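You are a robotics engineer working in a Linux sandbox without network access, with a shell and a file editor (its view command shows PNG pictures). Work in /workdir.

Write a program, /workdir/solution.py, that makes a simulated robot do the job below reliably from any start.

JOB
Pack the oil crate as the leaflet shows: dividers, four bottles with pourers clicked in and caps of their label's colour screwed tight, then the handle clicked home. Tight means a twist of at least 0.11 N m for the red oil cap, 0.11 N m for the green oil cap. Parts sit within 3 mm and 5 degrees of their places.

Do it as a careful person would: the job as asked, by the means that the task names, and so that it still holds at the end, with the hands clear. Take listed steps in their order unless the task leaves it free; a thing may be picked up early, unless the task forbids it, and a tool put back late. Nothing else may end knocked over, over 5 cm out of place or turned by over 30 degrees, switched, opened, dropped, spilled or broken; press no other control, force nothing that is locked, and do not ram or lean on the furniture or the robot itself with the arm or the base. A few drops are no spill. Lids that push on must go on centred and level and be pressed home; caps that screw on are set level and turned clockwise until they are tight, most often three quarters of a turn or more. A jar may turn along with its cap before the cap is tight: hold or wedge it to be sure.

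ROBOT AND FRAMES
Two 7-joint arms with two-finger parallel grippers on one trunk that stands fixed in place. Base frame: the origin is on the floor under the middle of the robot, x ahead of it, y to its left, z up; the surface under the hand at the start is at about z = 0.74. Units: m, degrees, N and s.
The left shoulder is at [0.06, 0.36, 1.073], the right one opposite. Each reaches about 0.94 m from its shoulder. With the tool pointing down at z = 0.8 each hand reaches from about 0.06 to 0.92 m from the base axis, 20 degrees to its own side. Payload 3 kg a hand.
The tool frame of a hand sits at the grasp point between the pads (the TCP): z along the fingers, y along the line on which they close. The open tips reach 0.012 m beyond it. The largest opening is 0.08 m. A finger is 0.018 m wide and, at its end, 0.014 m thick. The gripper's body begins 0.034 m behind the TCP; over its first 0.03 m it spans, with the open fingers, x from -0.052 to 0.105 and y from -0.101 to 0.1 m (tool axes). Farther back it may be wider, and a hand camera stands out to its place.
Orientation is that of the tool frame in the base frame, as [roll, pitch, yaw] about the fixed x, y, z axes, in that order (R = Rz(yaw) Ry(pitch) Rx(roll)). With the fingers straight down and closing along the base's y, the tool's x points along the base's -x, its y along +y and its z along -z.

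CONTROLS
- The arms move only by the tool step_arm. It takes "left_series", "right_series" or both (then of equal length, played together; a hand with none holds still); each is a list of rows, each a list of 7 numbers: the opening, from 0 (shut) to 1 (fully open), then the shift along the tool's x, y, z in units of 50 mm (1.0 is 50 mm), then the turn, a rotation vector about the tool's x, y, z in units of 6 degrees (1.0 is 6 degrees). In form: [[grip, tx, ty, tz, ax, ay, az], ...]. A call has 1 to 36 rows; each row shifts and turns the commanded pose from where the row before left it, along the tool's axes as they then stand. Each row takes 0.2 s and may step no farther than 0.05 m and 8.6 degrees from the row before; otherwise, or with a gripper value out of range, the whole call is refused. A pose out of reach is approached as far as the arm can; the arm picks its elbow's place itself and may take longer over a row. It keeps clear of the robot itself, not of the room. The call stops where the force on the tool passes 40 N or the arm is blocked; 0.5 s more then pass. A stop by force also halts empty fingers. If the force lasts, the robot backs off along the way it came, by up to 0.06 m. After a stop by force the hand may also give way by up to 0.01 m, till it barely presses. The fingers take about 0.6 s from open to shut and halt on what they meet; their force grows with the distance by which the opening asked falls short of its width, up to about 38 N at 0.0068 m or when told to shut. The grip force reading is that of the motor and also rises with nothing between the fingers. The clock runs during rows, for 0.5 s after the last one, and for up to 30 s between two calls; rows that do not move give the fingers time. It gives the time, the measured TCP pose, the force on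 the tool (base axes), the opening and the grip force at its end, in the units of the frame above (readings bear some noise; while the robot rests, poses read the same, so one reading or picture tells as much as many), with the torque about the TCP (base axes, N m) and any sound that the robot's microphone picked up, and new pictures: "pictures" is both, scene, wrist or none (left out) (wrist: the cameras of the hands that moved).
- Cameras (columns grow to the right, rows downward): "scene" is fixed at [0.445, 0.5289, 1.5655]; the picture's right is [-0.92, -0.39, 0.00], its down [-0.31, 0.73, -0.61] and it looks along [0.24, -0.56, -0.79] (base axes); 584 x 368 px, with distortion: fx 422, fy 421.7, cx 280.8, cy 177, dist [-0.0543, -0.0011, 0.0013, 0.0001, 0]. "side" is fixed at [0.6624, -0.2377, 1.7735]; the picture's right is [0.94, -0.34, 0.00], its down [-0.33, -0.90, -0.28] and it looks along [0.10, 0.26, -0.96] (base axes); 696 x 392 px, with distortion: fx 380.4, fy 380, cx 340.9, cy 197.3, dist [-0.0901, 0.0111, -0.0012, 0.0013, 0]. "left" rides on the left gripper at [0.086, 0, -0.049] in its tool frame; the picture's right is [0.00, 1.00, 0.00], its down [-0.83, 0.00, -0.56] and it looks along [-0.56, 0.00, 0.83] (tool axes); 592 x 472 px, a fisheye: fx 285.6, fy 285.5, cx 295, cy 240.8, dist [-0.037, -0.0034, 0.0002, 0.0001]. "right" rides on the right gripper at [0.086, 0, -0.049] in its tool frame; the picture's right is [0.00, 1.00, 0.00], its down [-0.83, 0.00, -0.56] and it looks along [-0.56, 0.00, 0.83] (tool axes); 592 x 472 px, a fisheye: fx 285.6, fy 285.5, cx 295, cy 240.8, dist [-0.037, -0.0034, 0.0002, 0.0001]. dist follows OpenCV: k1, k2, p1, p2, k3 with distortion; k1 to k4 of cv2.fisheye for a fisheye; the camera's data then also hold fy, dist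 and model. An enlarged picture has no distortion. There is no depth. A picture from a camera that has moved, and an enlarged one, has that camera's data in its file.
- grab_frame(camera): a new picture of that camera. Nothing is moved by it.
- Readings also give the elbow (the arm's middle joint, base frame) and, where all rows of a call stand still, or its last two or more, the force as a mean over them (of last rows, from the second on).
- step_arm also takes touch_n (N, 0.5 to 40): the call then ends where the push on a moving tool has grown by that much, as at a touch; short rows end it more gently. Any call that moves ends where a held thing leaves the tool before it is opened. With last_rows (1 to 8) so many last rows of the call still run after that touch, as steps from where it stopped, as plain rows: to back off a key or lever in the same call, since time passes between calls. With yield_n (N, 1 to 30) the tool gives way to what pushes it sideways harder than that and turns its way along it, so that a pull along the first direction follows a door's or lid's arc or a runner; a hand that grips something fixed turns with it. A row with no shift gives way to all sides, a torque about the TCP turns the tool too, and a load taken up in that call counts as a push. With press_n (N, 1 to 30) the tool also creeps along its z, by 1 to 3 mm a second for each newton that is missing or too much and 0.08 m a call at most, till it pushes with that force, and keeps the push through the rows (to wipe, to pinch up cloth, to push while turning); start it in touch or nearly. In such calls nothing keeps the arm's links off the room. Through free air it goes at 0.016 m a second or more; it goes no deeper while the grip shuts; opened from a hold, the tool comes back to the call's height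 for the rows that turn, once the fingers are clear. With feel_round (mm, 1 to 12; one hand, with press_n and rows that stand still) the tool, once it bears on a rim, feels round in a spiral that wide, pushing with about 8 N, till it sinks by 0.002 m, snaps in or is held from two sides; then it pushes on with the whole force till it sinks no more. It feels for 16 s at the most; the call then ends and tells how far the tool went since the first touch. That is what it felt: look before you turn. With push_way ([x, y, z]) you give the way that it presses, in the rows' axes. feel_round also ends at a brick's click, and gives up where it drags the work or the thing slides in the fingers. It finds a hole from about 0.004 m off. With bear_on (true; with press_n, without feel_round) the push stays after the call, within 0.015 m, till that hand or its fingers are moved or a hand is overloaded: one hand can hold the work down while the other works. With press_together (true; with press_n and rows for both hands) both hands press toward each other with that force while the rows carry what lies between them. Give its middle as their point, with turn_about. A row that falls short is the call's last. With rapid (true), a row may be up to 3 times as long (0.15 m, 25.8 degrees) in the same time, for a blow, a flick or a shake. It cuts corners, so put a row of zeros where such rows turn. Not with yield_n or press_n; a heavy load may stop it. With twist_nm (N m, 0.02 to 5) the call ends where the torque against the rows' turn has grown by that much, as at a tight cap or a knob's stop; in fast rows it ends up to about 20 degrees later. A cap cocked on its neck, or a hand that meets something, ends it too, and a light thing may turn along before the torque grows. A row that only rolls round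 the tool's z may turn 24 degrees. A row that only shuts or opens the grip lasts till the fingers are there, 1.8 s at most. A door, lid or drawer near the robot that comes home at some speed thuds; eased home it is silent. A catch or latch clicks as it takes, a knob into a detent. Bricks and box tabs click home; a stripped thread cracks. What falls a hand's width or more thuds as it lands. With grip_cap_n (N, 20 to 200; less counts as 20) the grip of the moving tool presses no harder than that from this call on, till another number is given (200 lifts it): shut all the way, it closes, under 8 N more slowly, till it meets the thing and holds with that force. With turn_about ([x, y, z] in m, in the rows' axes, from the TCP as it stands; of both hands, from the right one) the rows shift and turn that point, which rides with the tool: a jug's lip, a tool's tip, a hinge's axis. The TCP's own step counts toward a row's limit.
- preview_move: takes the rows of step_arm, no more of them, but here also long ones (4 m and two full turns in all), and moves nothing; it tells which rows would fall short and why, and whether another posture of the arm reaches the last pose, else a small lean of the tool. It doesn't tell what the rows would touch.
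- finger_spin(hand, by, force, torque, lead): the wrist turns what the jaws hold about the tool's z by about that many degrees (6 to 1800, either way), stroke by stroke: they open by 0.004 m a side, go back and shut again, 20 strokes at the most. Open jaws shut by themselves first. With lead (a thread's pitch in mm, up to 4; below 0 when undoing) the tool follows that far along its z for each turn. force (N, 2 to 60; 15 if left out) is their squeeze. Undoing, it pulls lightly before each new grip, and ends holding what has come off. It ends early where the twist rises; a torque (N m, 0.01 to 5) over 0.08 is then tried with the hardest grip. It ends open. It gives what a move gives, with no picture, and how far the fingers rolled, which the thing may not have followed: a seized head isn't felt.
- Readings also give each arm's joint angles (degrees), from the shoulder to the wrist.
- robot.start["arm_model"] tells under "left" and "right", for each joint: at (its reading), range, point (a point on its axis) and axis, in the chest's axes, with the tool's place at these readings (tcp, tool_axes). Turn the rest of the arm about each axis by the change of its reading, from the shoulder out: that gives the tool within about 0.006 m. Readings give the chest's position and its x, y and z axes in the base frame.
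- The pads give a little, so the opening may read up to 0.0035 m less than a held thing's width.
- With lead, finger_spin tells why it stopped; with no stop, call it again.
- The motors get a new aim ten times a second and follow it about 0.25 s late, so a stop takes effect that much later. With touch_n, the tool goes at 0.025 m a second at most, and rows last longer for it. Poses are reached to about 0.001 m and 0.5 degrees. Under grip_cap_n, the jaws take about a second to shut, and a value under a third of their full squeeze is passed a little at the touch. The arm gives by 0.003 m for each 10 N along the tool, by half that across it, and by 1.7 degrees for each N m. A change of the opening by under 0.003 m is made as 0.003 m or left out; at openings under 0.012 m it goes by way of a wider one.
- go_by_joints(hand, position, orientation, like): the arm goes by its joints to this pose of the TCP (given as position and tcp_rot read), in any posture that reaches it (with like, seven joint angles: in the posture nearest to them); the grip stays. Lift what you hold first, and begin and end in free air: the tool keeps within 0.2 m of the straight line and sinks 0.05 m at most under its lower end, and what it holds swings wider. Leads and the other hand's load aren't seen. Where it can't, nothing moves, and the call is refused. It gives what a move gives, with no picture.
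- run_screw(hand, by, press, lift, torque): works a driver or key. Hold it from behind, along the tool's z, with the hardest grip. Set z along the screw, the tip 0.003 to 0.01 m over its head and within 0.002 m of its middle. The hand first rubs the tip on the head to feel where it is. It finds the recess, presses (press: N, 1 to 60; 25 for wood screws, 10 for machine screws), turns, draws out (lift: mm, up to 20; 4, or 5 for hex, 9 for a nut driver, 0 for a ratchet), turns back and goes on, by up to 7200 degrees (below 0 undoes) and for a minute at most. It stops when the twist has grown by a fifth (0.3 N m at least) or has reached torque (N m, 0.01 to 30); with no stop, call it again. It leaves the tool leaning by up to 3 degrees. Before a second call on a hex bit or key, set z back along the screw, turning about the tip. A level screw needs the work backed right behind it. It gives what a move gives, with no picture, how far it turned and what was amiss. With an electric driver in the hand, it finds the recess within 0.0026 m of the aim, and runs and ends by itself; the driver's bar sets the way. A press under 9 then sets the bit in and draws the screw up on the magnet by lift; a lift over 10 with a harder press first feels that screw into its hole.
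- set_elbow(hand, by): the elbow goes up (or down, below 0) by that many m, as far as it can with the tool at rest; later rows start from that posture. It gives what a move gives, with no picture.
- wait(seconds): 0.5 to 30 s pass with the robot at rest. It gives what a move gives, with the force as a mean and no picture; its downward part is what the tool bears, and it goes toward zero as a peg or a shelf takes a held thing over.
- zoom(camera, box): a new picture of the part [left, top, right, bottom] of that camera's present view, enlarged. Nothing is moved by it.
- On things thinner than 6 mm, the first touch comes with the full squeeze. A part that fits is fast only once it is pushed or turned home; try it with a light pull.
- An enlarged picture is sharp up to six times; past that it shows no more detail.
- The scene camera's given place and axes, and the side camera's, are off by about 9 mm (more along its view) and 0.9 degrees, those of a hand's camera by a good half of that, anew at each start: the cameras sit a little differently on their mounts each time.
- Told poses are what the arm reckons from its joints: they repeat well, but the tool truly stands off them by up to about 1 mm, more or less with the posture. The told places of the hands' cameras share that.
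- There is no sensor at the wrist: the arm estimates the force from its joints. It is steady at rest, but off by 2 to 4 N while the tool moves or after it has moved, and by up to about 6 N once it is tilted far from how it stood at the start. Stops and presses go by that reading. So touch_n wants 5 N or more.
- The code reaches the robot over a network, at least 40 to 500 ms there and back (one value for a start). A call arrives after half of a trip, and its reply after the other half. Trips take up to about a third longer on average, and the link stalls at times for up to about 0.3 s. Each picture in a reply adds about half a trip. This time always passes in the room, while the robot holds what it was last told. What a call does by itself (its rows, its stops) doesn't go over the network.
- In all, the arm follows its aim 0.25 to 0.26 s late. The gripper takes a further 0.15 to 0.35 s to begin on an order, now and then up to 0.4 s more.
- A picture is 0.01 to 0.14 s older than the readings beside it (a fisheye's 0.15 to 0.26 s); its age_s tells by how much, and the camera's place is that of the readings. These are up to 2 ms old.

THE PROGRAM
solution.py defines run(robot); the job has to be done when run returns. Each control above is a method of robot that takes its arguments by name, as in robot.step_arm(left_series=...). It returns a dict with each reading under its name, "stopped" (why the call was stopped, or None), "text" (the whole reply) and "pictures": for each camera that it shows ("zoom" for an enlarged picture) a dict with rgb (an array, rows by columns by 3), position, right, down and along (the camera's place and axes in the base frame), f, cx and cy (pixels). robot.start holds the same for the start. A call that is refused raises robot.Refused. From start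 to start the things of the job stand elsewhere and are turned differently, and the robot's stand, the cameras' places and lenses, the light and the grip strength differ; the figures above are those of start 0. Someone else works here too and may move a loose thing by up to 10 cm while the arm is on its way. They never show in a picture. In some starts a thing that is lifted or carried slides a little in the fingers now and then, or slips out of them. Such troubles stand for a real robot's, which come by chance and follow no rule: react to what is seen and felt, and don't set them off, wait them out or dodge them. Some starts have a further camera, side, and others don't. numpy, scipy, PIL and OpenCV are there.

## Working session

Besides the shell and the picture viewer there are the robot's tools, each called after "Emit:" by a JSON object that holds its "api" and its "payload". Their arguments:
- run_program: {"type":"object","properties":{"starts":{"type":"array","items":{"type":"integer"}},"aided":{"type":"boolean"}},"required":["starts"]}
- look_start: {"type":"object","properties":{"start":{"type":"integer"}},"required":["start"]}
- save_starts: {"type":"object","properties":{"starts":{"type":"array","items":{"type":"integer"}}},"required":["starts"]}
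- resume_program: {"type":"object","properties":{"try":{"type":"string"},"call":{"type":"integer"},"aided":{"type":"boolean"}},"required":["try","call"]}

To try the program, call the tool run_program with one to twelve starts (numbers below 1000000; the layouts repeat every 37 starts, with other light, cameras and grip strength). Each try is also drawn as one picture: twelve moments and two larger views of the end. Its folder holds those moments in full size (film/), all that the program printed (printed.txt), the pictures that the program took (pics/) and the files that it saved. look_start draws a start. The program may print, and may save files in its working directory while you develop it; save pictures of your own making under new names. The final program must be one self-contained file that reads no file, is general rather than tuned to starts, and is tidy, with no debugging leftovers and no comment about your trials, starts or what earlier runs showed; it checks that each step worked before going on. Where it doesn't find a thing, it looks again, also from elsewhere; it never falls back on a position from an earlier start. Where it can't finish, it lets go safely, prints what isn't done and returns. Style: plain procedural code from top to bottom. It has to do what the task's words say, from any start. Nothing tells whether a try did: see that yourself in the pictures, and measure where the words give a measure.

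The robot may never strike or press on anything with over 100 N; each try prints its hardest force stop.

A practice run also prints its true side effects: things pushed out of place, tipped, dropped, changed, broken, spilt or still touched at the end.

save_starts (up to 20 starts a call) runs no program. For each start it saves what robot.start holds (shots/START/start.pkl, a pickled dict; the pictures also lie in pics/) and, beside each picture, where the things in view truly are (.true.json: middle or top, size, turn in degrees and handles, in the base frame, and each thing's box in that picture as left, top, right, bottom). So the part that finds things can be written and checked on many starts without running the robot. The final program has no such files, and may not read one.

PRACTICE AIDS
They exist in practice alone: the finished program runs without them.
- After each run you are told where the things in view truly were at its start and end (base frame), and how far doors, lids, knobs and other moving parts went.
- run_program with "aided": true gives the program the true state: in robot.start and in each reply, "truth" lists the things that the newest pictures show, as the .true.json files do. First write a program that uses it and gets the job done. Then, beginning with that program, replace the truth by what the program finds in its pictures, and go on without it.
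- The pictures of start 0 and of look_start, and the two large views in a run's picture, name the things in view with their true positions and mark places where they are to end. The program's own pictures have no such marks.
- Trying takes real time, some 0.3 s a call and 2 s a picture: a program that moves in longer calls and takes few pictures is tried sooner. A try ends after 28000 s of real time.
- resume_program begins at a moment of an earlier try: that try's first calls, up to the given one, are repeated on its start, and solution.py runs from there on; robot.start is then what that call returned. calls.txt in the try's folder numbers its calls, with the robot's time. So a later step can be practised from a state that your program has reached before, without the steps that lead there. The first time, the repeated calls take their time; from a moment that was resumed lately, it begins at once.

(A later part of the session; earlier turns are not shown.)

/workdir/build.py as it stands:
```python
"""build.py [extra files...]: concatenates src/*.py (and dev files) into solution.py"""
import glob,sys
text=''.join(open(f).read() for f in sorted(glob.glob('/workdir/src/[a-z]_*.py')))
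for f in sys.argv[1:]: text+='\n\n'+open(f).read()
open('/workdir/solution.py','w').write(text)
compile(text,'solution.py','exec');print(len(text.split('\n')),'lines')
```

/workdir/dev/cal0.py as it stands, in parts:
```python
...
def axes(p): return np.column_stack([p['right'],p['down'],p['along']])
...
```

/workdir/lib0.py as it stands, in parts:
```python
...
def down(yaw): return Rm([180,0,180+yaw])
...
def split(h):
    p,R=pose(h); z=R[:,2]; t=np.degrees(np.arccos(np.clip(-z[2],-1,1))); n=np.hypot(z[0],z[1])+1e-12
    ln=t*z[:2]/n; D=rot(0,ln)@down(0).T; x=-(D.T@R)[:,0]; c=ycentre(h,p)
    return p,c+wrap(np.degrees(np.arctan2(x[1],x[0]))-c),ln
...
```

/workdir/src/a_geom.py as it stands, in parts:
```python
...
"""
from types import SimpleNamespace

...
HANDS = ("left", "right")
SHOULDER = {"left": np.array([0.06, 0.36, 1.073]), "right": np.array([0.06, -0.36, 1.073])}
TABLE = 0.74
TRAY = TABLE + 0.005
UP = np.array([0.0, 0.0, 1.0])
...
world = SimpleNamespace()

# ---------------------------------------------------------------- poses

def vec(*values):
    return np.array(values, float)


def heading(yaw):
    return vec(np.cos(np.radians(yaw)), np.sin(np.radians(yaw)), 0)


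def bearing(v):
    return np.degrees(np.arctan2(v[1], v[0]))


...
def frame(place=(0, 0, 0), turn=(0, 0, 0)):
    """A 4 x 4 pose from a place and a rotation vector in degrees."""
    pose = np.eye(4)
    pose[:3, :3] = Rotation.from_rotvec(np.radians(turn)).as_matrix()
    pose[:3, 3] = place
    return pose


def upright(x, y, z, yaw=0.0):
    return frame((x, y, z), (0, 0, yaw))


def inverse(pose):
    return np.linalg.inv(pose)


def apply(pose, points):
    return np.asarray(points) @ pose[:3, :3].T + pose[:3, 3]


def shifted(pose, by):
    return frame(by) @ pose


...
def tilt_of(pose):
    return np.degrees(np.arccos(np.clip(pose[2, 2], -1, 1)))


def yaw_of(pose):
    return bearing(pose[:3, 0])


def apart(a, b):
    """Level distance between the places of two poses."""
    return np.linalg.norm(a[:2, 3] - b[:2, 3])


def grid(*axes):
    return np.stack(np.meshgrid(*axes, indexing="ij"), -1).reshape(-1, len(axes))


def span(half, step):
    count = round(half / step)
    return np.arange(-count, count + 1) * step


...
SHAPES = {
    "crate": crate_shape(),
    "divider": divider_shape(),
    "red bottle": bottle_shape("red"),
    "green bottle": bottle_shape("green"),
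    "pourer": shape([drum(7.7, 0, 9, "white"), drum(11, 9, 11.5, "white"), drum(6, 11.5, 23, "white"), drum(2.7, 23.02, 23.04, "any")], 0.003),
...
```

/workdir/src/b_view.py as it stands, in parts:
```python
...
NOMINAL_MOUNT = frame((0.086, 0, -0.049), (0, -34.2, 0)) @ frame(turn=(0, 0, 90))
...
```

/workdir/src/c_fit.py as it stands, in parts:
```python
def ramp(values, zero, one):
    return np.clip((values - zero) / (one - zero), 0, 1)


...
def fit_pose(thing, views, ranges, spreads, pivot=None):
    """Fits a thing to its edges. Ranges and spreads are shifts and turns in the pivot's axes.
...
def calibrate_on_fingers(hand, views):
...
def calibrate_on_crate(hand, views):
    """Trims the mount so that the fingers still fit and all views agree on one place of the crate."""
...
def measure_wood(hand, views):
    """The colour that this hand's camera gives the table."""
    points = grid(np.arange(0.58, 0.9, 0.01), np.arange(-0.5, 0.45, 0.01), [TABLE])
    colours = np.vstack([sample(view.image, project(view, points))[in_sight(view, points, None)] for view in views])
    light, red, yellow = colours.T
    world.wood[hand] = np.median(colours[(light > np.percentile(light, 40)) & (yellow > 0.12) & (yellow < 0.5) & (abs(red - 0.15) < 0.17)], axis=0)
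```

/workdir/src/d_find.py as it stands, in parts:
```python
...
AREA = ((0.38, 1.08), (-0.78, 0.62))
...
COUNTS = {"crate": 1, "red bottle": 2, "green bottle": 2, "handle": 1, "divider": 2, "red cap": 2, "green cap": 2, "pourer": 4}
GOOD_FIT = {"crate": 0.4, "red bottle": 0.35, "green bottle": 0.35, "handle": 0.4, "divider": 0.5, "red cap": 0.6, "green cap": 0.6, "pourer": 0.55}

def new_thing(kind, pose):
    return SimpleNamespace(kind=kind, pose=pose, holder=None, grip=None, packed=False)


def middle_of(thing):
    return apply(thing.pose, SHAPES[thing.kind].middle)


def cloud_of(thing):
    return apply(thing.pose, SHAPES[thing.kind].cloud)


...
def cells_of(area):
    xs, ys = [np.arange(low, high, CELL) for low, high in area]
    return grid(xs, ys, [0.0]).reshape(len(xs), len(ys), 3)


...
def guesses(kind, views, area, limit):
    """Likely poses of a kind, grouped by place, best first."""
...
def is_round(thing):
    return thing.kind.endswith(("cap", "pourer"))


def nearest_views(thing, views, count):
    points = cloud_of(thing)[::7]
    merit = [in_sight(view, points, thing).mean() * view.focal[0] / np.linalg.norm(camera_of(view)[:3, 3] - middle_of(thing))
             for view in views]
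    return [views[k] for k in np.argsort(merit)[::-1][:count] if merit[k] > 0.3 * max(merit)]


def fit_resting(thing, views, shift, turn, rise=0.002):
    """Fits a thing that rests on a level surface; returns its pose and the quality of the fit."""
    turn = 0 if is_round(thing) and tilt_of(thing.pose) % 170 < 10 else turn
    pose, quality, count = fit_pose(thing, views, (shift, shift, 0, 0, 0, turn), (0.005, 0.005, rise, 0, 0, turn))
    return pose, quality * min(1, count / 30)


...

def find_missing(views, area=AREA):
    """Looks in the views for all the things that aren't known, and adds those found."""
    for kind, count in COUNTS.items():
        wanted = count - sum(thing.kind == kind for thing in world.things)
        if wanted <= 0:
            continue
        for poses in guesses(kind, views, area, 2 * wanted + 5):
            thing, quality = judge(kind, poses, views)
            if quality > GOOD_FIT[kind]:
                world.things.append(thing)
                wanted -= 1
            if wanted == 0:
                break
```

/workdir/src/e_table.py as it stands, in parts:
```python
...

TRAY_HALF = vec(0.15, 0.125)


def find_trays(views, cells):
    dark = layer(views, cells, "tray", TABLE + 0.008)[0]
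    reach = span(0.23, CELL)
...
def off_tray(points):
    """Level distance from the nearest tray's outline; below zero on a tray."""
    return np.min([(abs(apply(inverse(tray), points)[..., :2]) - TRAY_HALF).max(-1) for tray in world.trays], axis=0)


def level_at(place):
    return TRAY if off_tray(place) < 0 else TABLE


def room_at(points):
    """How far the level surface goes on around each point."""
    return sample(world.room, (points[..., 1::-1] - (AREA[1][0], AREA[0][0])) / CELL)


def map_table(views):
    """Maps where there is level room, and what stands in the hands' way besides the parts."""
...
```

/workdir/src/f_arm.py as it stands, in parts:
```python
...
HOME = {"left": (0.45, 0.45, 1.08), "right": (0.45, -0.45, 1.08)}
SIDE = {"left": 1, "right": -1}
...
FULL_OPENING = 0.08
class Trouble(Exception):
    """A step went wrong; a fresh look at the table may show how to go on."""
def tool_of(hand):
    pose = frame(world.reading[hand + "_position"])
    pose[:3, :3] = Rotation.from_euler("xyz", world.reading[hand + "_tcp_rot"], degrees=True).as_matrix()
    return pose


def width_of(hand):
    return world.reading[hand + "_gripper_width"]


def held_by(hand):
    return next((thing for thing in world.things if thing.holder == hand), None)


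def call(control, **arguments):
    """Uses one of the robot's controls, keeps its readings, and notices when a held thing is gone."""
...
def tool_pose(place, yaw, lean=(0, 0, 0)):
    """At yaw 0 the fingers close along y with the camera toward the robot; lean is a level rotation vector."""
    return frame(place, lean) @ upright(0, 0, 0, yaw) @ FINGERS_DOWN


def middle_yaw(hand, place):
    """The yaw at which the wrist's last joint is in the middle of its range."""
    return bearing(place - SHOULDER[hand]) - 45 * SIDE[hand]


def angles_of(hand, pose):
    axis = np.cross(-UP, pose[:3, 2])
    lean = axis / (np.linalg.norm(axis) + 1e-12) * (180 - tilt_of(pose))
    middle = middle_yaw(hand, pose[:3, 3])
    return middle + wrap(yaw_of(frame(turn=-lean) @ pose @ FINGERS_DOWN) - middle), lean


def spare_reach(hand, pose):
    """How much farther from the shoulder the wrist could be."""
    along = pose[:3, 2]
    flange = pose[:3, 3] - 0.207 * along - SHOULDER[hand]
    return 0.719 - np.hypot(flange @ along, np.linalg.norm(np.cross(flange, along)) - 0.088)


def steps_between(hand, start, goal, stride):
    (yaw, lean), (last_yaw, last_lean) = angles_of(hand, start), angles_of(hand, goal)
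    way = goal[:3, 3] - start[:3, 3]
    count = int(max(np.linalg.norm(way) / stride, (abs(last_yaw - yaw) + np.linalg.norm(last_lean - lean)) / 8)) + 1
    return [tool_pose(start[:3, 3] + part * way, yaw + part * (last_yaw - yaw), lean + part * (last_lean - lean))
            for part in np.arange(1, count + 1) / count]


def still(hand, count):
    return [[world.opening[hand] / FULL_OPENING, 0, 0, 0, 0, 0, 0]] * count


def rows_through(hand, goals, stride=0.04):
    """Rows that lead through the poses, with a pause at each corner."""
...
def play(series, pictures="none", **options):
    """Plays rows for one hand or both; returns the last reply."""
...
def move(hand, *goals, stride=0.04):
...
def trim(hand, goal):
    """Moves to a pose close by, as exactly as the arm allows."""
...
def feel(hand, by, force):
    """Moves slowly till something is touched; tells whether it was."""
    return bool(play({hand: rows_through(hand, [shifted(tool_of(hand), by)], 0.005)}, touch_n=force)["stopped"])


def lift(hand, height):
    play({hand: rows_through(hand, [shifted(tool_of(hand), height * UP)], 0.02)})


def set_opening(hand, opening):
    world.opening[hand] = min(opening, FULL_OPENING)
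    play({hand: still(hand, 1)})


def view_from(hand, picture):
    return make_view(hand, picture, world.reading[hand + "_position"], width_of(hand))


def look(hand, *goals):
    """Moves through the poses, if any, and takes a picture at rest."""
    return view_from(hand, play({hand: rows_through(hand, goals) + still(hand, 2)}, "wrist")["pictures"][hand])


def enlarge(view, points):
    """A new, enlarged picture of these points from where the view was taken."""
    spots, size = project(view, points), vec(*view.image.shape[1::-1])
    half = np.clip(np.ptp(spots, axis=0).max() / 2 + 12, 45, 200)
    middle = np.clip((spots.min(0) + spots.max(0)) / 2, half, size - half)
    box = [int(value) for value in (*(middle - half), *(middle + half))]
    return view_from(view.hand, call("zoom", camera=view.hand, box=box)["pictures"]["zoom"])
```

View /workdir/view/a.png

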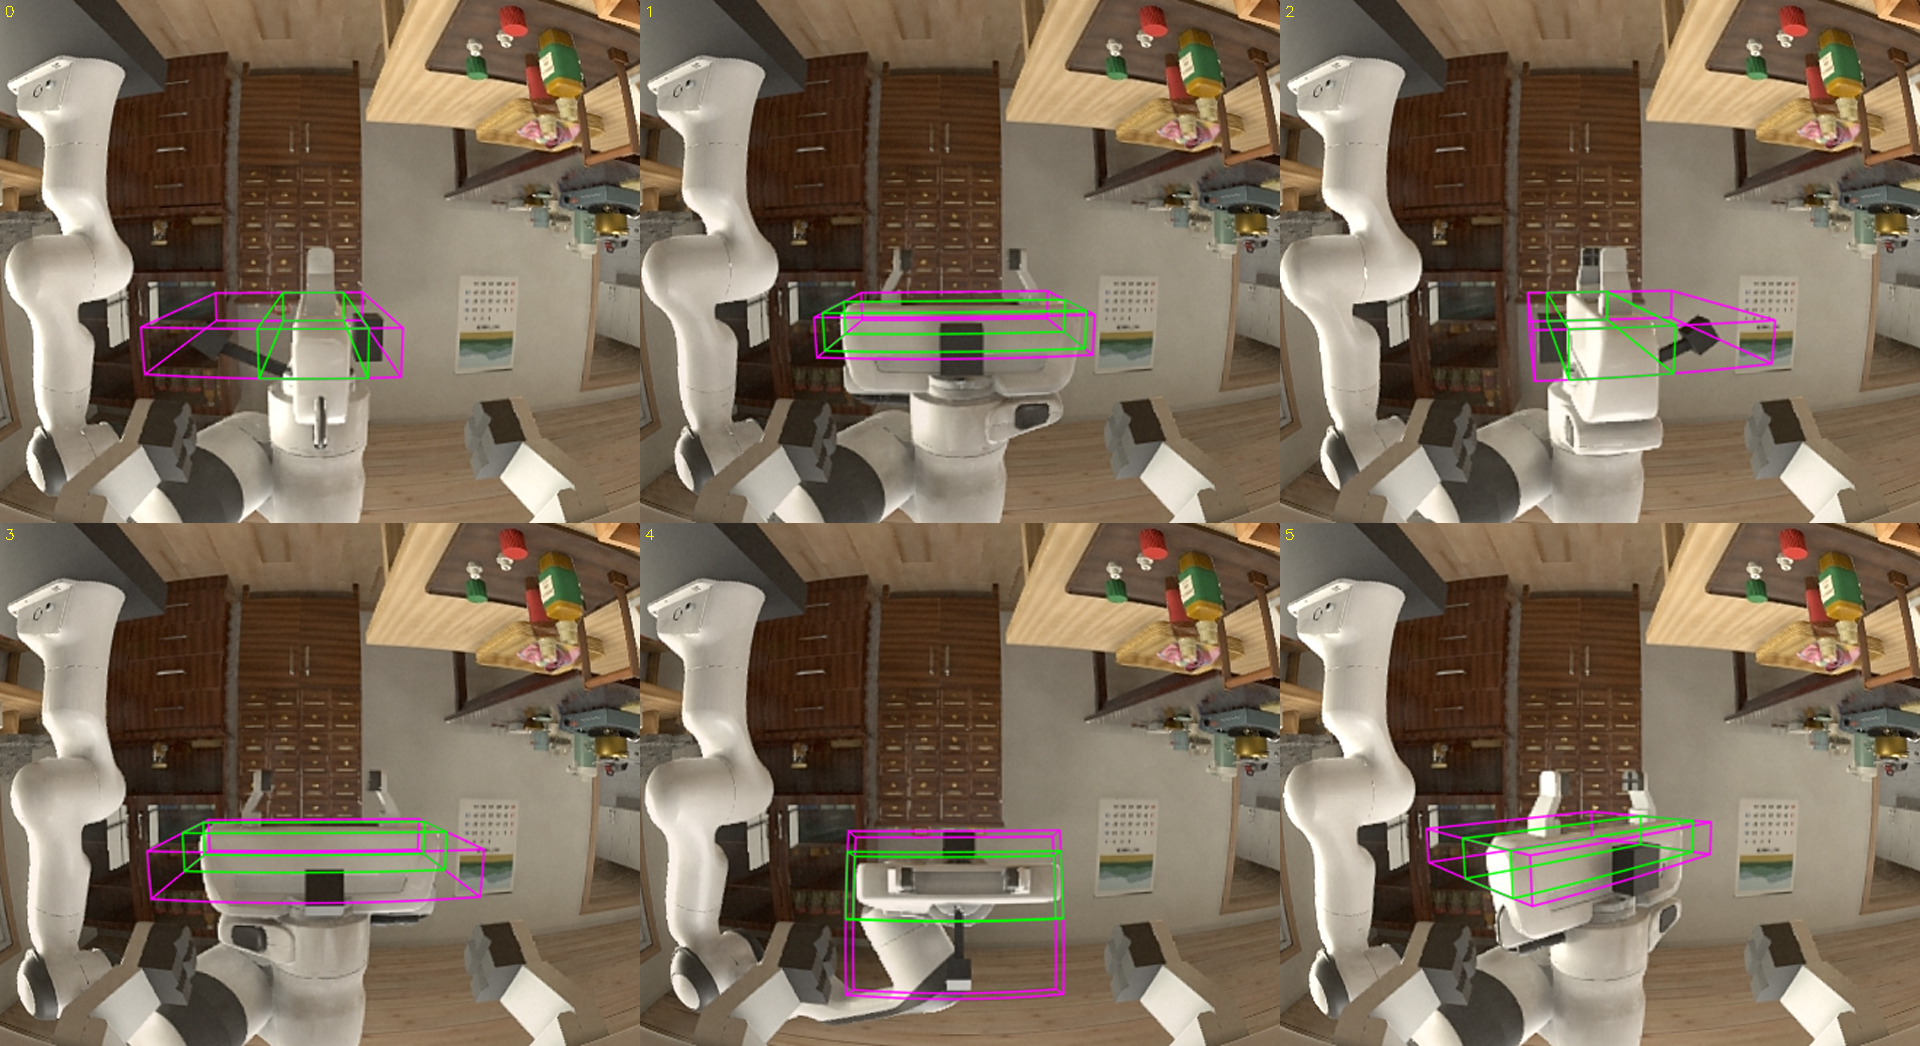

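```bash
cd /workdir; python - <<'E'
a=open('src/a_geom.py').read()
a=a.replace('from types import SimpleNamespace','from dataclasses import dataclass\nfrom types import SimpleNamespace')
a=a.replace('''# ---------------------------------------------------------------- poses
''','''@dataclass(eq=False)
class Thing:
    kind: str
    pose: np.ndarray
    holder: str = None          # the hand that holds it
    grip: np.ndarray = None     # its pose in the axes of that hand's tool
    seat: object = None         # where it is packed


# ---------------------------------------------------------------- poses
''')
open('src/a_geom.py','w').write(a)
d=open('src/d_find.py').read()
d=d.replace('''def new_thing(kind, pose):
    return SimpleNamespace(kind=kind, pose=pose, holder=None, grip=None, packed=False)


''','''def family(thing):
    return thing.kind.split()[-1]


''').replace('new_thing(','Thing(').replace('return thing.kind.endswith(("cap", "pourer"))','return family(thing) in ("cap", "pourer")')
open('src/d_find.py','w').write(d)
b=open('src/b_view.py').read()
open('src/b_view.py','w').write(b)
E
sed -i 's/\[a-e\]_/[a-z]_/' dev/base.py
cat > src/g_plan.py <<'E'


# ---------------------------------------------------------------- choosing grips and ways

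# For each family: how wide it is between the pads, and how much wider the fingers open around it.
GRIP_WIDTH = {"crate": 0.0088, "divider": 0.005, "bottle": 0.026, "pourer": 0.012, "cap": 0.032, "handle": 0.013}
GRIP_PLAY = 0.016
RELEASE_PLAY = 0.008


def hand_boxes(opening):
    """Low and high corners of the boxes that make up the half of a hand on its +y side."""
    half = opening / 2
    return np.array([[(-0.0095, half, -0.008), (0.0095, half + 0.0145, 0.012)],
                     [(-0.012, half + 0.004, -0.034), (0.012, half + 0.026, -0.008)],
                     [(-0.026, 0, -0.105), (0.026, 0.103, -0.034)],
                     [(-0.053, 0, -0.09), (0.106, 0.017, -0.034)],
                     [(-0.085, 0, -0.2), (0.085, 0.105, -0.105)]])


def hand_points(opening, step):
    half = np.vstack([grid(*[np.linspace(a, b, int((b - a) / step) + 2) for a, b in box.T]) for box in hand_boxes(opening)])
    return np.vstack([half, half * (1, -1, 1)])


def obstacles(*ignored):
    """Points of all that stands around, and the thing to which each belongs."""
    things = [thing for thing in world.things if not thing.holder and thing not in ignored]
    clouds = [world.fixtures] + [cloud_of(thing) for thing in things]
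    return np.vstack(clouds), np.repeat(np.array([None] + things), [len(cloud) for cloud in clouds])


def can_park(thing):
    return thing is not None and not thing.seat and family(thing) in ("bottle", "pourer", "cap") and tilt_of(thing.pose) < 10


def rate(hand, tool, opening, around):
    """The cost of a tool pose, and the loose things that would have to make way for it."""
    place = tool[:3, 3]
    yaw, lean = angles_of(hand, tool)
    spare, off_middle = spare_reach(hand, tool), abs(yaw - middle_yaw(hand, place))
    if spare < 0.004 or off_middle > 150 or SIDE[hand] * place[1] < -0.25:
        return np.inf, set()
    if apply(tool, hand_points(opening, 1))[:, 2].min() < level_at(place) + 0.0005:
        return np.inf, set()
    points, owners = around
    local = apply(inverse(tool), points)
    local[:, 1] = abs(local[:, 1])
    near = (abs(local[:, :2]).max(1) < 0.13) & (local[:, 2] < 0.03)
    boxes, local = hand_boxes(opening)[:, :, None], local[near]
    gaps = np.linalg.norm(np.maximum(boxes[:, 0] - local, local - boxes[:, 1]).clip(0), axis=2).min(0)
    blockers = set(owners[near][gaps < 0.004])
    if not all(map(can_park, blockers)):
        return np.inf, set()
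    cost = ramp(gaps.min(initial=1), 0.016, 0.004) + 1.5 * ramp(spare, 0.04, 0.004) + 0.4 * (off_middle / 150) ** 2
    return cost + 0.1 * np.linalg.norm(lean) + 3 * len(blockers), blockers


def holds(thing):
    """Ways to hold a thing: the tool's pose in its axes, and a lean of the tool that the thing will follow."""
    straight = np.eye(4)
    if family(thing) == "crate":
        return [(upright(0, 0, 0, side) @ tool_pose((0.0556, along, 0.058), yaw), straight)
                for side in range(0, 360, 90) for along in (-0.027, 0.027) for yaw in (90, -90)]
    if family(thing) == "divider":
        top = frame((0, 0, 0.047)) if tilt_of(thing.pose) < 90 else frame((0, 0, 0.009), (180, 0, 0))
        return [(top @ tool_pose((along, 0, 0), yaw), frame(turn=(roll, 0, 0)))
                for along in (0, -0.02, 0.02, -0.035, 0.035) for yaw in (0, 180) for roll in span(21, 3)]
    if family(thing) == "handle":
        return [(tool_pose((0, 0, 0.15), yaw, (roll, 0, 0)), straight) for yaw in (0, 180) for roll in span(24, 3)]
    height = {"bottle": 0.121, "pourer": 0.025, "cap": 0.027}[family(thing)]
    return [(tool_pose((0, 0, height), yaw) @ frame(turn=(0, pitch, 0)), straight)
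            for yaw in range(0, 360, 15) for pitch in (0, -7, 7, -14, 14)]


def pick_options(hand, thing):
    """The ways in which this hand can take the thing, cheapest first."""
    around, opening = obstacles(thing), GRIP_WIDTH[family(thing)] + GRIP_PLAY
    options = []
    for hold, lean in holds(thing):
        pick = thing.pose @ hold @ lean
        cost, blockers = rate(hand, pick, opening, around)
        if cost < np.inf:
            options.append(SimpleNamespace(hand=hand, thing=thing, hold=hold, lean=lean, pick=pick, cost=cost, blockers=blockers))
    options.sort(key=lambda option: option.cost)
    return [option for option in options if option.cost < options[0].cost + 4][:4 if is_round(thing) else 30]


def plan_move(options, targets, ignored=()):
    """The cheapest pick together with a way to put the thing at one of the target poses, or None."""
    best = None
    for option in options:
        hand, thing = option.hand, option.thing
        around, opening = obstacles(thing, *ignored), GRIP_WIDTH[family(thing)] + RELEASE_PLAY
        for target in targets:
            if best and option.cost >= best.cost:
                break
            put = target @ option.hold
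            cost, blockers = rate(hand, put, opening, around)
            cost += option.cost + abs(angles_of(hand, put)[0] - angles_of(hand, option.pick)[0]) / 900
            if cost < (best.cost if best else np.inf):
                best = SimpleNamespace(**{**vars(option), "cost": cost, "blockers": option.blockers | blockers}, target=target, put=put)
    return best


def turned_alike(pose, step):
    return [pose @ upright(0, 0, 0, yaw) for yaw in range(0, 360, step)]


def within_reach(hand, tool):
    toward = heading(bearing(SHOULDER[hand] - tool[:3, 3]))
    while spare_reach(hand, tool) < 0.004:
        tool = shifted(tool, 0.003 * toward)
    return tool


def route(hand, goal):
    """Poses that lead to the goal: up, across above all that stands between, and down."""
    start, held = tool_of(hand), held_by(hand)
    origin = vec(AREA[0][0] - 0.3, AREA[1][0] - 0.3)
    heights = np.full((260, 400), TRAY, np.float32)

    def cells(points):
        return tuple(np.clip(((points[:, :2] - origin) / 0.005).astype(int), 0, np.array(heights.shape) - 1).T)

    points = obstacles()[0]
    np.maximum.at(heights, cells(points), points[:, 2])
    heights = cv2.dilate(heights, cv2.getStructuringElement(cv2.MORPH_ELLIPSE, (9, 9)))
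    body = hand_points(max(width_of(hand), world.opening[hand]), 0.015)
    if held:
        body = np.vstack([body, apply(held.grip, SHAPES[held.kind].cloud)])
    top = max(start[2, 3], goal[2, 3])
    for pose in [start] + steps_between(hand, start, goal, 0.015):
        points = apply(pose, body)
        top = max(top, pose[2, 3] + (heights[cells(points)] + 0.015 - points[:, 2]).max())
    return [within_reach(hand, shifted(pose, (top - pose[2, 3]) * UP)) for pose in (start, goal) if top > pose[2, 3] + 0.001] + [goal]
E
cat > src/h_look.py <<'E'


# ---------------------------------------------------------------- keeping track of things

# Poses of the right hand for looking over the table (x, y, yaw, lean); the left hand mirrors them.
SURVEY = [(0.66, -0.34, -75, (0, 0, 0)), (0.60, -0.32, 0, (0, 15, 0)), (0.80, -0.32, 0, (0, -12, 0)),
          (0.70, -0.28, 80, (15, 0, 0)), (0.76, -0.32, 170, (0, 0, 0))]

# How far a held thing is searched for, and how far it is likely to be, from where it was: shifts and turns in the tool's axes.
GRIP_RANGES = {"divider": (0.005, 0, 0.006, 0, 10, 0), "bottle": (0, 0, 0.005, 3, 8, 6), "pourer": (0.003, 0, 0.004, 0, 12, 0),
               "cap": (0.003, 0, 0.005, 0, 10, 0), "handle": (0.006, 0, 0, 8, 5, 0)}
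GRIP_SPREADS = {"divider": (0.002, 0.0002, 0.002, 0.3, 3, 0.3), "bottle": (0.001, 0.0003, 0.002, 1, 2, 3),
                "pourer": (0.001, 0.0003, 0.001, 1, 3, 0), "cap": (0.001, 0.0003, 0.002, 1, 3, 0),
                "handle": (0.002, 0.0003, 0.001, 4, 2, 0.5)}


def survey(attempt):
    """Pictures of the table from both hands; each further attempt takes them from other places."""
    aside = 0.06 * heading(137 * attempt) * (attempt > 0)
    views = []
    for x, y, yaw, lean in SURVEY:
        goals = {"right": tool_pose(vec(x, y, 1.03) + aside, yaw, lean),
                 "left": tool_pose(vec(x, -0.14 - y, 1.03) + aside, -yaw, vec(*lean) * (-1, 1, 1))}
        series = {hand: rows_through(hand, [within_reach(hand, goals[hand])], 0.045) + still(hand, 2) for hand in HANDS}
        pictures = play(series, "wrist")["pictures"]
        views += [view_from(hand, pictures[hand]) for hand in HANDS]
    return views


def parent_of(seat):
    return seat.below.part if seat.below else world.crate


def relocate(thing, pose):
    """Notes a thing's new pose, and that of all that is packed in it."""
    change = pose @ inverse(thing.pose)
    for other in world.things:
        if other.seat and parent_of(other.seat) is thing:
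            relocate(other, change @ other.pose)
    thing.pose = pose


def put_on_level(thing):
    """Sets the height of a loose thing by the surface on which it rests."""
    gap = level_at(middle_of(thing)) - cloud_of(thing)[:, 2].min()
    if abs(gap) < 0.008:
        relocate(thing, shifted(thing.pose, gap * UP))


def locate(thing, views, shift, turn, rise):
    """Measures a resting thing anew close to where it was; tells whether it is there."""
    pose, quality = fit_resting(thing, views, shift, turn, rise)
    if quality > GOOD_FIT[thing.kind]:
        relocate(thing, pose)
    return quality > GOOD_FIT[thing.kind]


def measure_grip(thing, views):
    """Measures how a thing sits in the fingers; tells whether it was seen."""
    for widening in (1, 3):
        grip, quality, count = fit_pose(thing, views, widening * np.array(GRIP_RANGES[family(thing)]), GRIP_SPREADS[family(thing)], np.eye(4))
        if quality > 0.4 and count > 15:
            thing.grip, thing.pose = grip, tool_of(thing.holder) @ grip
            return True
    return False


def calibrate(views):
    """Finds out how the hand cameras sit and see, and finds the crate on the way."""
    own = {hand: [view for view in views if view.hand == hand] for hand in HANDS}
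    for hand in HANDS:
        calibrate_on_fingers(hand, own[hand])
        measure_wood(hand, own[hand])
    find_missing(views, ["crate"])
    if world.things:
        world.crate = world.things[0]
        for hand in HANDS:
            calibrate_on_crate(hand, own[hand])


def take_stock(views):
    """Brings the list of things up to date; returns the kinds that are still missing."""
    world.trays = find_trays(views, cells_of(AREA)) or world.trays
    for thing in list(world.things):
        if not thing.seat and not locate(thing, nearest_views(thing, views, 4), 0.008, 8, 0.002):
            world.things.remove(thing)
    find_missing(views, COUNTS)
    for thing in world.things:
        if not thing.seat:
            put_on_level(thing)
    return [kind for kind, count in COUNTS.items() if sum(thing.kind == kind for thing in world.things) < count]


def look_over_table():
    for hand in HANDS:
        world.opening[hand] = FULL_OPENING
        lift(hand, max(0, 1.03 - tool_of(hand)[2, 3]))
    for attempt in range(4):
        views = survey(attempt)
        if not world.crate:
            calibrate(views)
        missing = take_stock(views)
        if not missing:
            break
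    else:
        raise Trouble("can't find: " + ", ".join(missing))
    if not world.stands:
        world.stands = [(thing.pose.copy(), *STANDS[thing.kind]) for thing in world.things if thing.kind in STANDS]
    map_table(views)
    world.busy = set(HANDS)
E
python - <<'E'
d=open('/workdir/src/d_find.py').read()
d=d.replace('''def find_missing(views, area=AREA):
    """Looks in the views for all the things that aren't known, and adds those found."""
    for kind, count in COUNTS.items():
        wanted = count - sum''','''def find_missing(views, kinds):
    """Looks in the views for the things of these kinds that aren't known, and adds those found."""
    for kind in kinds:
        wanted = COUNTS[kind] - sum''').replace('guesses(kind, views, area, 2 * wanted + 5)','guesses(kind, views, AREA, 2 * wanted + 5)')
open('/workdir/src/d_find.py','w').write(d)
e=open('/workdir/src/e_table.py').read()
e=e.replace('''TRAY_HALF = vec(0.15, 0.125)
''','''TRAY_HALF = vec(0.15, 0.125)

# Half sizes and heights of the stands in which some parts come.
STANDS = {"divider": ((0.04, 0.012), 0.017), "handle": ((0.076, 0.018), 0.03)}
''')
open('/workdir/src/e_table.py','w').write(e)
E
cat > src/i_job.py <<'E'


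# ---------------------------------------------------------------- taking and putting

# For each family: how far above its seat it begins to go in, from how much higher the seat is looked at,
# how far above the seat it may come to rest before it is made fast, and the step for feeling around.
ENTRY = {"divider": 0.058, "bottle": 0.058, "pourer": 0.009, "cap": 0.026, "handle": 0.024}
LOOK_FROM = {"divider": 0.015, "bottle": 0.015, "pourer": 0.022, "cap": 0.025, "handle": 0.015}
RESTS_WITHIN = {"divider": 0.003, "bottle": 0.004, "pourer": 0.005, "cap": 0.018, "handle": 0.007}
FEELING_STEP = {"divider": 0.0007, "bottle": 0.0015, "pourer": 0.001, "cap": 0.001, "handle": 0.0008}


def go_home(hand):
    move(hand, *route(hand, tool_pose(HOME[hand], 0)))
    world.busy.discard(hand)


def make_way_for(hand):
    for other in world.busy - {hand}:
        go_home(other)
    world.busy.add(hand)


def take(plan):
    hand, thing, width = plan.hand, plan.thing, GRIP_WIDTH[family(plan.thing)]
    make_way_for(hand)
    world.opening[hand] = width + GRIP_PLAY
    view = look(hand, *route(hand, shifted(plan.pick, 0.04 * UP)))
    if not locate(thing, [view], 0.008, 6, 0.0003):
        raise Trouble(f"the {thing.kind} isn't where it was")
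    pick = thing.pose @ plan.hold @ plan.lean
    trim(hand, shifted(pick, 0.04 * UP))
    if feel(hand, pick[:3, 3] - tool_of(hand)[:3, 3], 8):
        raise Trouble(f"the hand met something on its way to the {thing.kind}")
    set_opening(hand, 0)
    if not -0.0025 < width_of(hand) - width < 0.004:
        raise Trouble(f"the fingers didn't close well on the {thing.kind}")
    thing.holder, thing.grip, world.held_width[hand] = hand, inverse(plan.hold), width
    lift(hand, 0.025)


def let_go(hand, pose):
    """Opens the fingers around the held thing, which now rests at this pose, and draws back."""
    thing = held_by(hand)
    thing.holder, thing.pose = None, pose
    set_opening(hand, world.held_width[hand] + RELEASE_PLAY)
    lift(hand, 0.045)


def set_down(plan):
    """Carries the held thing to a free place and stands it there."""
    hand, thing = plan.hand, plan.thing
    view = look(hand, *route(hand, shifted(plan.put, 0.012 * UP)))
    if thing is not world.crate and measure_grip(thing, [view]):
        move(hand, shifted(plan.target @ inverse(thing.grip), 0.008 * UP))
    feel(hand, -0.02 * UP, 6)
    let_go(hand, plan.target)
    if not locate(thing, [look(hand)], 0.008, 8, 0.0003):
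        raise Trouble(f"the {thing.kind} doesn't stand where it was put")


def park(thing, needed):
    """Stands a loose thing somewhere clear of the points that are needed for other work."""
    model = SHAPES[thing.kind]
    radius = np.linalg.norm(model.cloud[:, :2], axis=1).max()
    spots = thing.pose[:3, 3] + grid(span(0.4, 0.01), span(0.4, 0.01), [0])
    spots = spots[room_at(spots) > radius + 0.005]

    def distance_to(points):
        return cKDTree(points[:, :2]).query(spots[:, :2])[0] - radius

    others = distance_to(np.vstack([cloud_of(other) for other in world.things if other is not thing]))
    wanted = distance_to(np.vstack([cloud_of(other) for other in world.things if family(other) in ("crate", "divider", "handle")]))
    cost = 3 * np.linalg.norm(spots - thing.pose[:3, 3], axis=1) + ramp(others, 0.04, 0.01) + ramp(wanted, 0.11, 0.04)
    cost[(others < 0.01) | (distance_to(needed[needed[:, 2] < TRAY + model.high[2] + 0.01]) < 0.018)] = np.inf
    options = [option for hand in HANDS for option in pick_options(hand, thing)]
    for spot in [spots[k] for k in np.argsort(cost)[:150:5] if cost[k] < np.inf]:
        plan = plan_move(sorted(options, key=lambda option: option.cost)[:3], turned_alike(upright(*spot[:2], level_at(spot)), 30))
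        if plan and not plan.blockers:
            take(plan)
            set_down(plan)
            return True
    return False


def clear_way(plan, needed=np.zeros((0, 3))):
    """Parks one of the things that stand in the way of a plan."""
    hand = hand_points(GRIP_WIDTH[family(plan.thing)] + GRIP_PLAY, 0.008)
    needed = np.vstack([needed, apply(plan.pick, hand), apply(plan.put, hand)])
    if not any(park(thing, needed) for thing in sorted(plan.blockers, key=lambda thing: -SHAPES[thing.kind].high[2])):
        raise Trouble(f"no room can be made for the {plan.thing.kind}")


# ---------------------------------------------------------------- the crate's place

def farther_shoulder(places):
    return np.max([np.linalg.norm(places[..., :2] - SHOULDER[hand][:2], axis=-1) for hand in HANDS], axis=0)


def bring_crate_closer():
    """Does one step toward standing the crate where both hands reach all of it; tells whether one was needed."""
    crate = world.crate
    now = farther_shoulder(crate.pose[:3, 3])
    if now < 0.75 or any(seat.part for seat in world.seats):
        return False
    footprint = grid(span(0.06, 0.01), span(0.06, 0.01), [0])
    footprint = np.vstack([footprint, grid([-0.071, 0.071], span(0.015, 0.015), [0])])
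    places = crate.pose[:3, 3] + grid(span(0.25, 0.01), span(0.25, 0.01), [0])
    places = places[(room_at(places) > 0.06) & (off_tray(places) > 0) & (farther_shoulder(places) < now - 0.015)]
    loose = [thing for thing in world.things if thing is not crate]
    choices = []
    for place in places:
        for turn in span(45, 15):
            target = upright(*place[:2], TABLE, yaw_of(crate.pose) + turn)
            room = room_at(apply(target, footprint)).min()
            if room > 0.005:
                local = apply(inverse(target), [middle_of(thing) for thing in loose])
                gaps = (abs(local[:, :2]) - (0.07, 0.06)).max(1) - [SHAPES[thing.kind].high[1] * 1.2 for thing in loose]
                cost = 120 * max(0, farther_shoulder(place) - 0.73) + abs(turn) / 60 + ramp(room, 0.02, 0.005)
                cost += 2 * apart(target, crate.pose) + (2 * (gaps < 0.01) + ramp(gaps, 0.035, 0.01)).sum()
                choices.append((cost, target, {thing for thing, gap in zip(loose, gaps) if gap < 0.01}))
    options = sorted((option for hand in HANDS for option in pick_options(hand, crate)), key=lambda option: option.cost)
    for cost, target, in_the_way in sorted(choices, key=lambda choice: choice[0])[:20]:
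        plan = plan_move(options, [target], in_the_way)
        if plan and all(map(can_park, in_the_way)) and cost < 120 * (now - 0.73):
            plan.blockers |= in_the_way
            if plan.blockers:
                clear_way(plan, apply(target, footprint))
            else:
                take(plan)
                set_down(plan)
            return True
    return False


# ---------------------------------------------------------------- packing

def make_seats():
    """Where each part belongs, in the order of the leaflet: in the crate's axes, or in those of the part below."""
    def seat(kind, pose, stage, below=None):
        return SimpleNamespace(kind=kind, pose=pose, stage=stage, below=below, part=None)

    seats = [seat("divider", upright(0, 0, 0.008), 0), seat("divider", upright(0, 0, 0.064, 90) @ frame(turn=(180, 0, 0)), 1)]
    for x in (-0.02725, 0.02725):
        for y, colour in ((-0.02725, "green"), (0.02725, "red")):
            bottle = seat(colour + " bottle", upright(x, y, 0.008), 2)
            pourer = seat("pourer", upright(0, 0, 0.119), 3, bottle)
            seats += [bottle, pourer, seat(colour + " cap", upright(0, 0, -0.003), 4, pourer)]
    return sorted(seats + [seat("handle", upright(0, 0, 0.036), 5)], key=lambda seat: seat.stage)


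def seat_pose(seat):
    return parent_of(seat).pose @ seat.pose


def plan_packing(seats):
    """The cheapest way to fill one of the seats."""
    plans = []
    for thing in world.things:
        fitting = [seat for seat in seats if seat.kind == thing.kind and not thing.seat]
        for hand in HANDS if fitting else ():
            options = pick_options(hand, thing)
            for seat in fitting:
                beneath = [parent_of(seat), parent_of(seat.below)] if seat.below else []
                plan = plan_move(options, turned_alike(seat_pose(seat), 15 if is_round(thing) else 180), beneath)
                if plan:
                    plan.seat, plan.turn = seat, inverse(seat_pose(seat)) @ plan.target
                    plans.append(plan)
    return min(plans, key=lambda plan: plan.cost + 0.5 * (plan.hand not in world.busy), default=None)


def aim_of(plan):
    """The tool pose that brings the held part to its seat, as both were last measured."""
    return seat_pose(plan.seat) @ plan.turn @ inverse(plan.thing.grip)


def height_over_seat(plan):
    return tool_of(plan.hand)[2, 3] - aim_of(plan)[2, 3]


def measure_both(plan, view):
    """Measures the held part and its seat in the same pictures, so that the camera's errors cancel."""
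    thing, parent = plan.thing, parent_of(plan.seat)
    views = [view, enlarge(view, np.vstack([cloud_of(thing), apply(seat_pose(plan.seat), SHAPES[thing.kind].cloud)]))]
    if not measure_grip(thing, views):
        raise Trouble(f"the {thing.kind} can't be made out in the fingers")
    if not locate(world.crate, [view], 0.006, 4, 0.001):
        raise Trouble("the crate isn't where it was")
    if parent is not world.crate and not locate(parent, views, 0.003, 3, 0.0005):
        raise Trouble(f"the {parent.kind} isn't where it was")


def lower_into_seat(plan):
    hand, kind = plan.hand, family(plan.thing)
    over = (ENTRY[kind] + LOOK_FROM[kind]) * UP
    measure_both(plan, look(hand, *route(hand, shifted(aim_of(plan), over))))
    for attempt in range(14):
        if attempt % 5 == 4 or (attempt == 0 and apart(tool_of(hand), aim_of(plan)) > 0.002):
            measure_both(plan, look(hand, shifted(aim_of(plan), over)))
        aside = FEELING_STEP[kind] * np.sqrt(attempt) * 0.8 * heading(137.5 * attempt)
        trim(hand, shifted(aim_of(plan) @ frame(aside), (ENTRY[kind] + 0.004) * UP))
        feel(hand, -(ENTRY[kind] + 0.012) * UP, 6)
        if height_over_seat(plan) < RESTS_WITHIN[kind]:
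            return
        lift(hand, ENTRY[kind] + 0.004 - height_over_seat(plan))
    raise Trouble(f"the {plan.thing.kind} won't go in")


def click_home(plan):
    """Presses the part till it clicks."""
    for _ in range(3):
        reply = play({plan.hand: still(plan.hand, 10)}, press_n=30)
        if "snap" in reply["text"] or "click" in reply["text"]:
            return
    raise Trouble(f"the {plan.thing.kind} won't click home")


def screw_tight(plan):
    hand, cap = plan.hand, plan.thing
    play({hand: [[0, 0, 0, 0, 0, 0, 1.2]] * 8}, press_n=5)
    cap.holder = None
    reply = call("finger_spin", hand=hand, by=1500, force=20, torque=0.25, lead=3)
    world.opening[hand] = width_of(hand)
    if not reply["stopped"] or height_over_seat(plan) > 0.003:
        raise Trouble(f"the {cap.kind} isn't tight")


def pack(plan):
    hand, thing, seat = plan.hand, plan.thing, plan.seat
    take(plan)
    lower_into_seat(plan)
    if family(thing) in ("pourer", "handle"):
        click_home(plan)
    if family(thing) == "cap":
        screw_tight(plan)
        thing.pose = seat_pose(seat)
        lift(hand, 0.045)
    else:
        let_go(hand, seat_pose(seat) @ plan.turn)
    thing.seat, seat.part = seat, thing
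    locate(thing, [look(hand)], 0.003, 4, 0.001)


def work_on(seats):
    """Does the next thing that brings one of these seats closer to being filled."""
    if bring_crate_closer():
        return
    plan = plan_packing(seats)
    if not plan:
        raise Trouble(f"no way is found to pack a {seats[0].kind}")
    if plan.blockers:
        clear_way(plan)
    else:
        pack(plan)


def free_hands():
    for hand in HANDS:
        if held_by(hand):
            feel(hand, -0.1 * UP, 6)
            let_go(hand, held_by(hand).pose)
        elif world.opening[hand] == 0:
            set_opening(hand, width_of(hand) + GRIP_PLAY)


def begin(robot):
    world.robot, world.reading = robot, dict(robot.start)
    world.mount = {hand: NOMINAL_MOUNT for hand in HANDS}
    world.wood = {hand: np.zeros(3, np.float32) for hand in HANDS}
    world.opening = {hand: FULL_OPENING for hand in HANDS}
    world.held_width, world.busy = {}, set()
    world.things, world.trays, world.stands, world.crate = [], [], [], None
    world.seats = make_seats()


def run(robot):
    begin(robot)
    must_look, troubles = True, 0
    while troubles < 4:
        empty = [seat for seat in world.seats if not seat.part]
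        if not empty:
            break
        try:
            if must_look:
                free_hands()
                look_over_table()
            must_look = False
            work_on([seat for seat in empty if seat.stage == empty[0].stage])
        except Trouble as trouble:
            print(f"Trouble: {trouble}.")
            must_look, troubles = True, troubles + 1
    free_hands()
    for hand in HANDS:
        go_home(hand)
    empty = [seat.kind for seat in world.seats if not seat.part]
    print("Not done: " + ", ".join(empty) + "." if empty else "The crate is packed.")
E
python build.py
```

```text
1466 lines
```

```bash
cd /workdir; df -h . | tail -1; du -sh runs; ls runs/016_start0/pics runs/015_start0/pics | head -40; cat runs/016_start0/calls.txt | head -30 | tr '\n' ';'; cat runs/016_start0/pics/*left.json | head -c 700
```

```text
/dev/vda        252G  2.4G   79G   3% /
771M	runs
runs/015_start0/pics:
000_left.json
000_left.png
000_right.json
000_right.png
000_scene.json
000_scene.png
000_side.json
000_side.png
005_left.json
005_left.png
006_zoom.json
006_zoom.png
009_left.json
009_left.png
010_zoom.json
010_zoom.png
013_left.json
013_left.png
014_zoom.json
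014_zoom.png
016_left.json
016_left.png
018_zoom.json
018_zoom.png
020_left.json
020_left.png
021_zoom.json
021_zoom.png
024_left.json
024_left.png
025_zoom.json
025_zoom.png
028_left.json
028_left.png
029_zoom.json
029_zoom.png
032_left.json
032_left.png
033_zoom.json
1 0.2 s preview_move;2 0.5 s preview_move;3 2.0 s step_arm;4 7.0 s step_arm;5 8.8 s step_arm;6 9.1 s grab_frame;7 12.4 s step_arm;8 12.7 s grab_frame;9 15.8 s step_arm;10 16.1 s grab_frame;11 23.6 s step_arm;12 23.8 s grab_frame;13 26.5 s step_arm;14 26.9 s grab_frame;15 33.0 s step_arm;16 33.3 s grab_frame;17 36.6 s step_arm;18 38.1 s step_arm;19 39.6 s step_arm;20 41.2 s step_arm;21 48.2 s step_arm;22 50.1 s step_arm;23 51.5 s step_arm;24 52.8 s step_arm;{"position": [0.3789, 0.2241, 1.0845], "right": [0.0028, 1.0, 0.0], "down": [0.8284, -0.0023, 0.5601], "along": [0.5601, -0.0015, -0.8284], "f": 285.6, "cx": 295.0, "cy": 240.8, "fy": 285.5, "dist": [-0.037, -0.0034, 0.0002, 0.0001], "model": "fisheye", "age_s": 0.233}{"position": [0.4505, 0.204, 1.0473], "right": [1.0, -0.0, 0.005], "down": [-0.0049, 0.1054, 0.9944], "along": [-0.0005, -0.9944, 0.1054], "f": 285.6, "cx": 295.0, "cy": 240.8, "fy": 285.5, "dist": [-0.037, -0.0034, 0.0002, 0.0001], "model": "fisheye", "age_s": 0.24}{"position": [0.4506, 0.204, 1.0472], "right": [1.0, -0.0001, 0.0049], "down": [-0.0048, 0.1055, 0.9944], "along": [-0.0007, -0.9944, 0.1055], "f": 285.6, "cx": 295
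```

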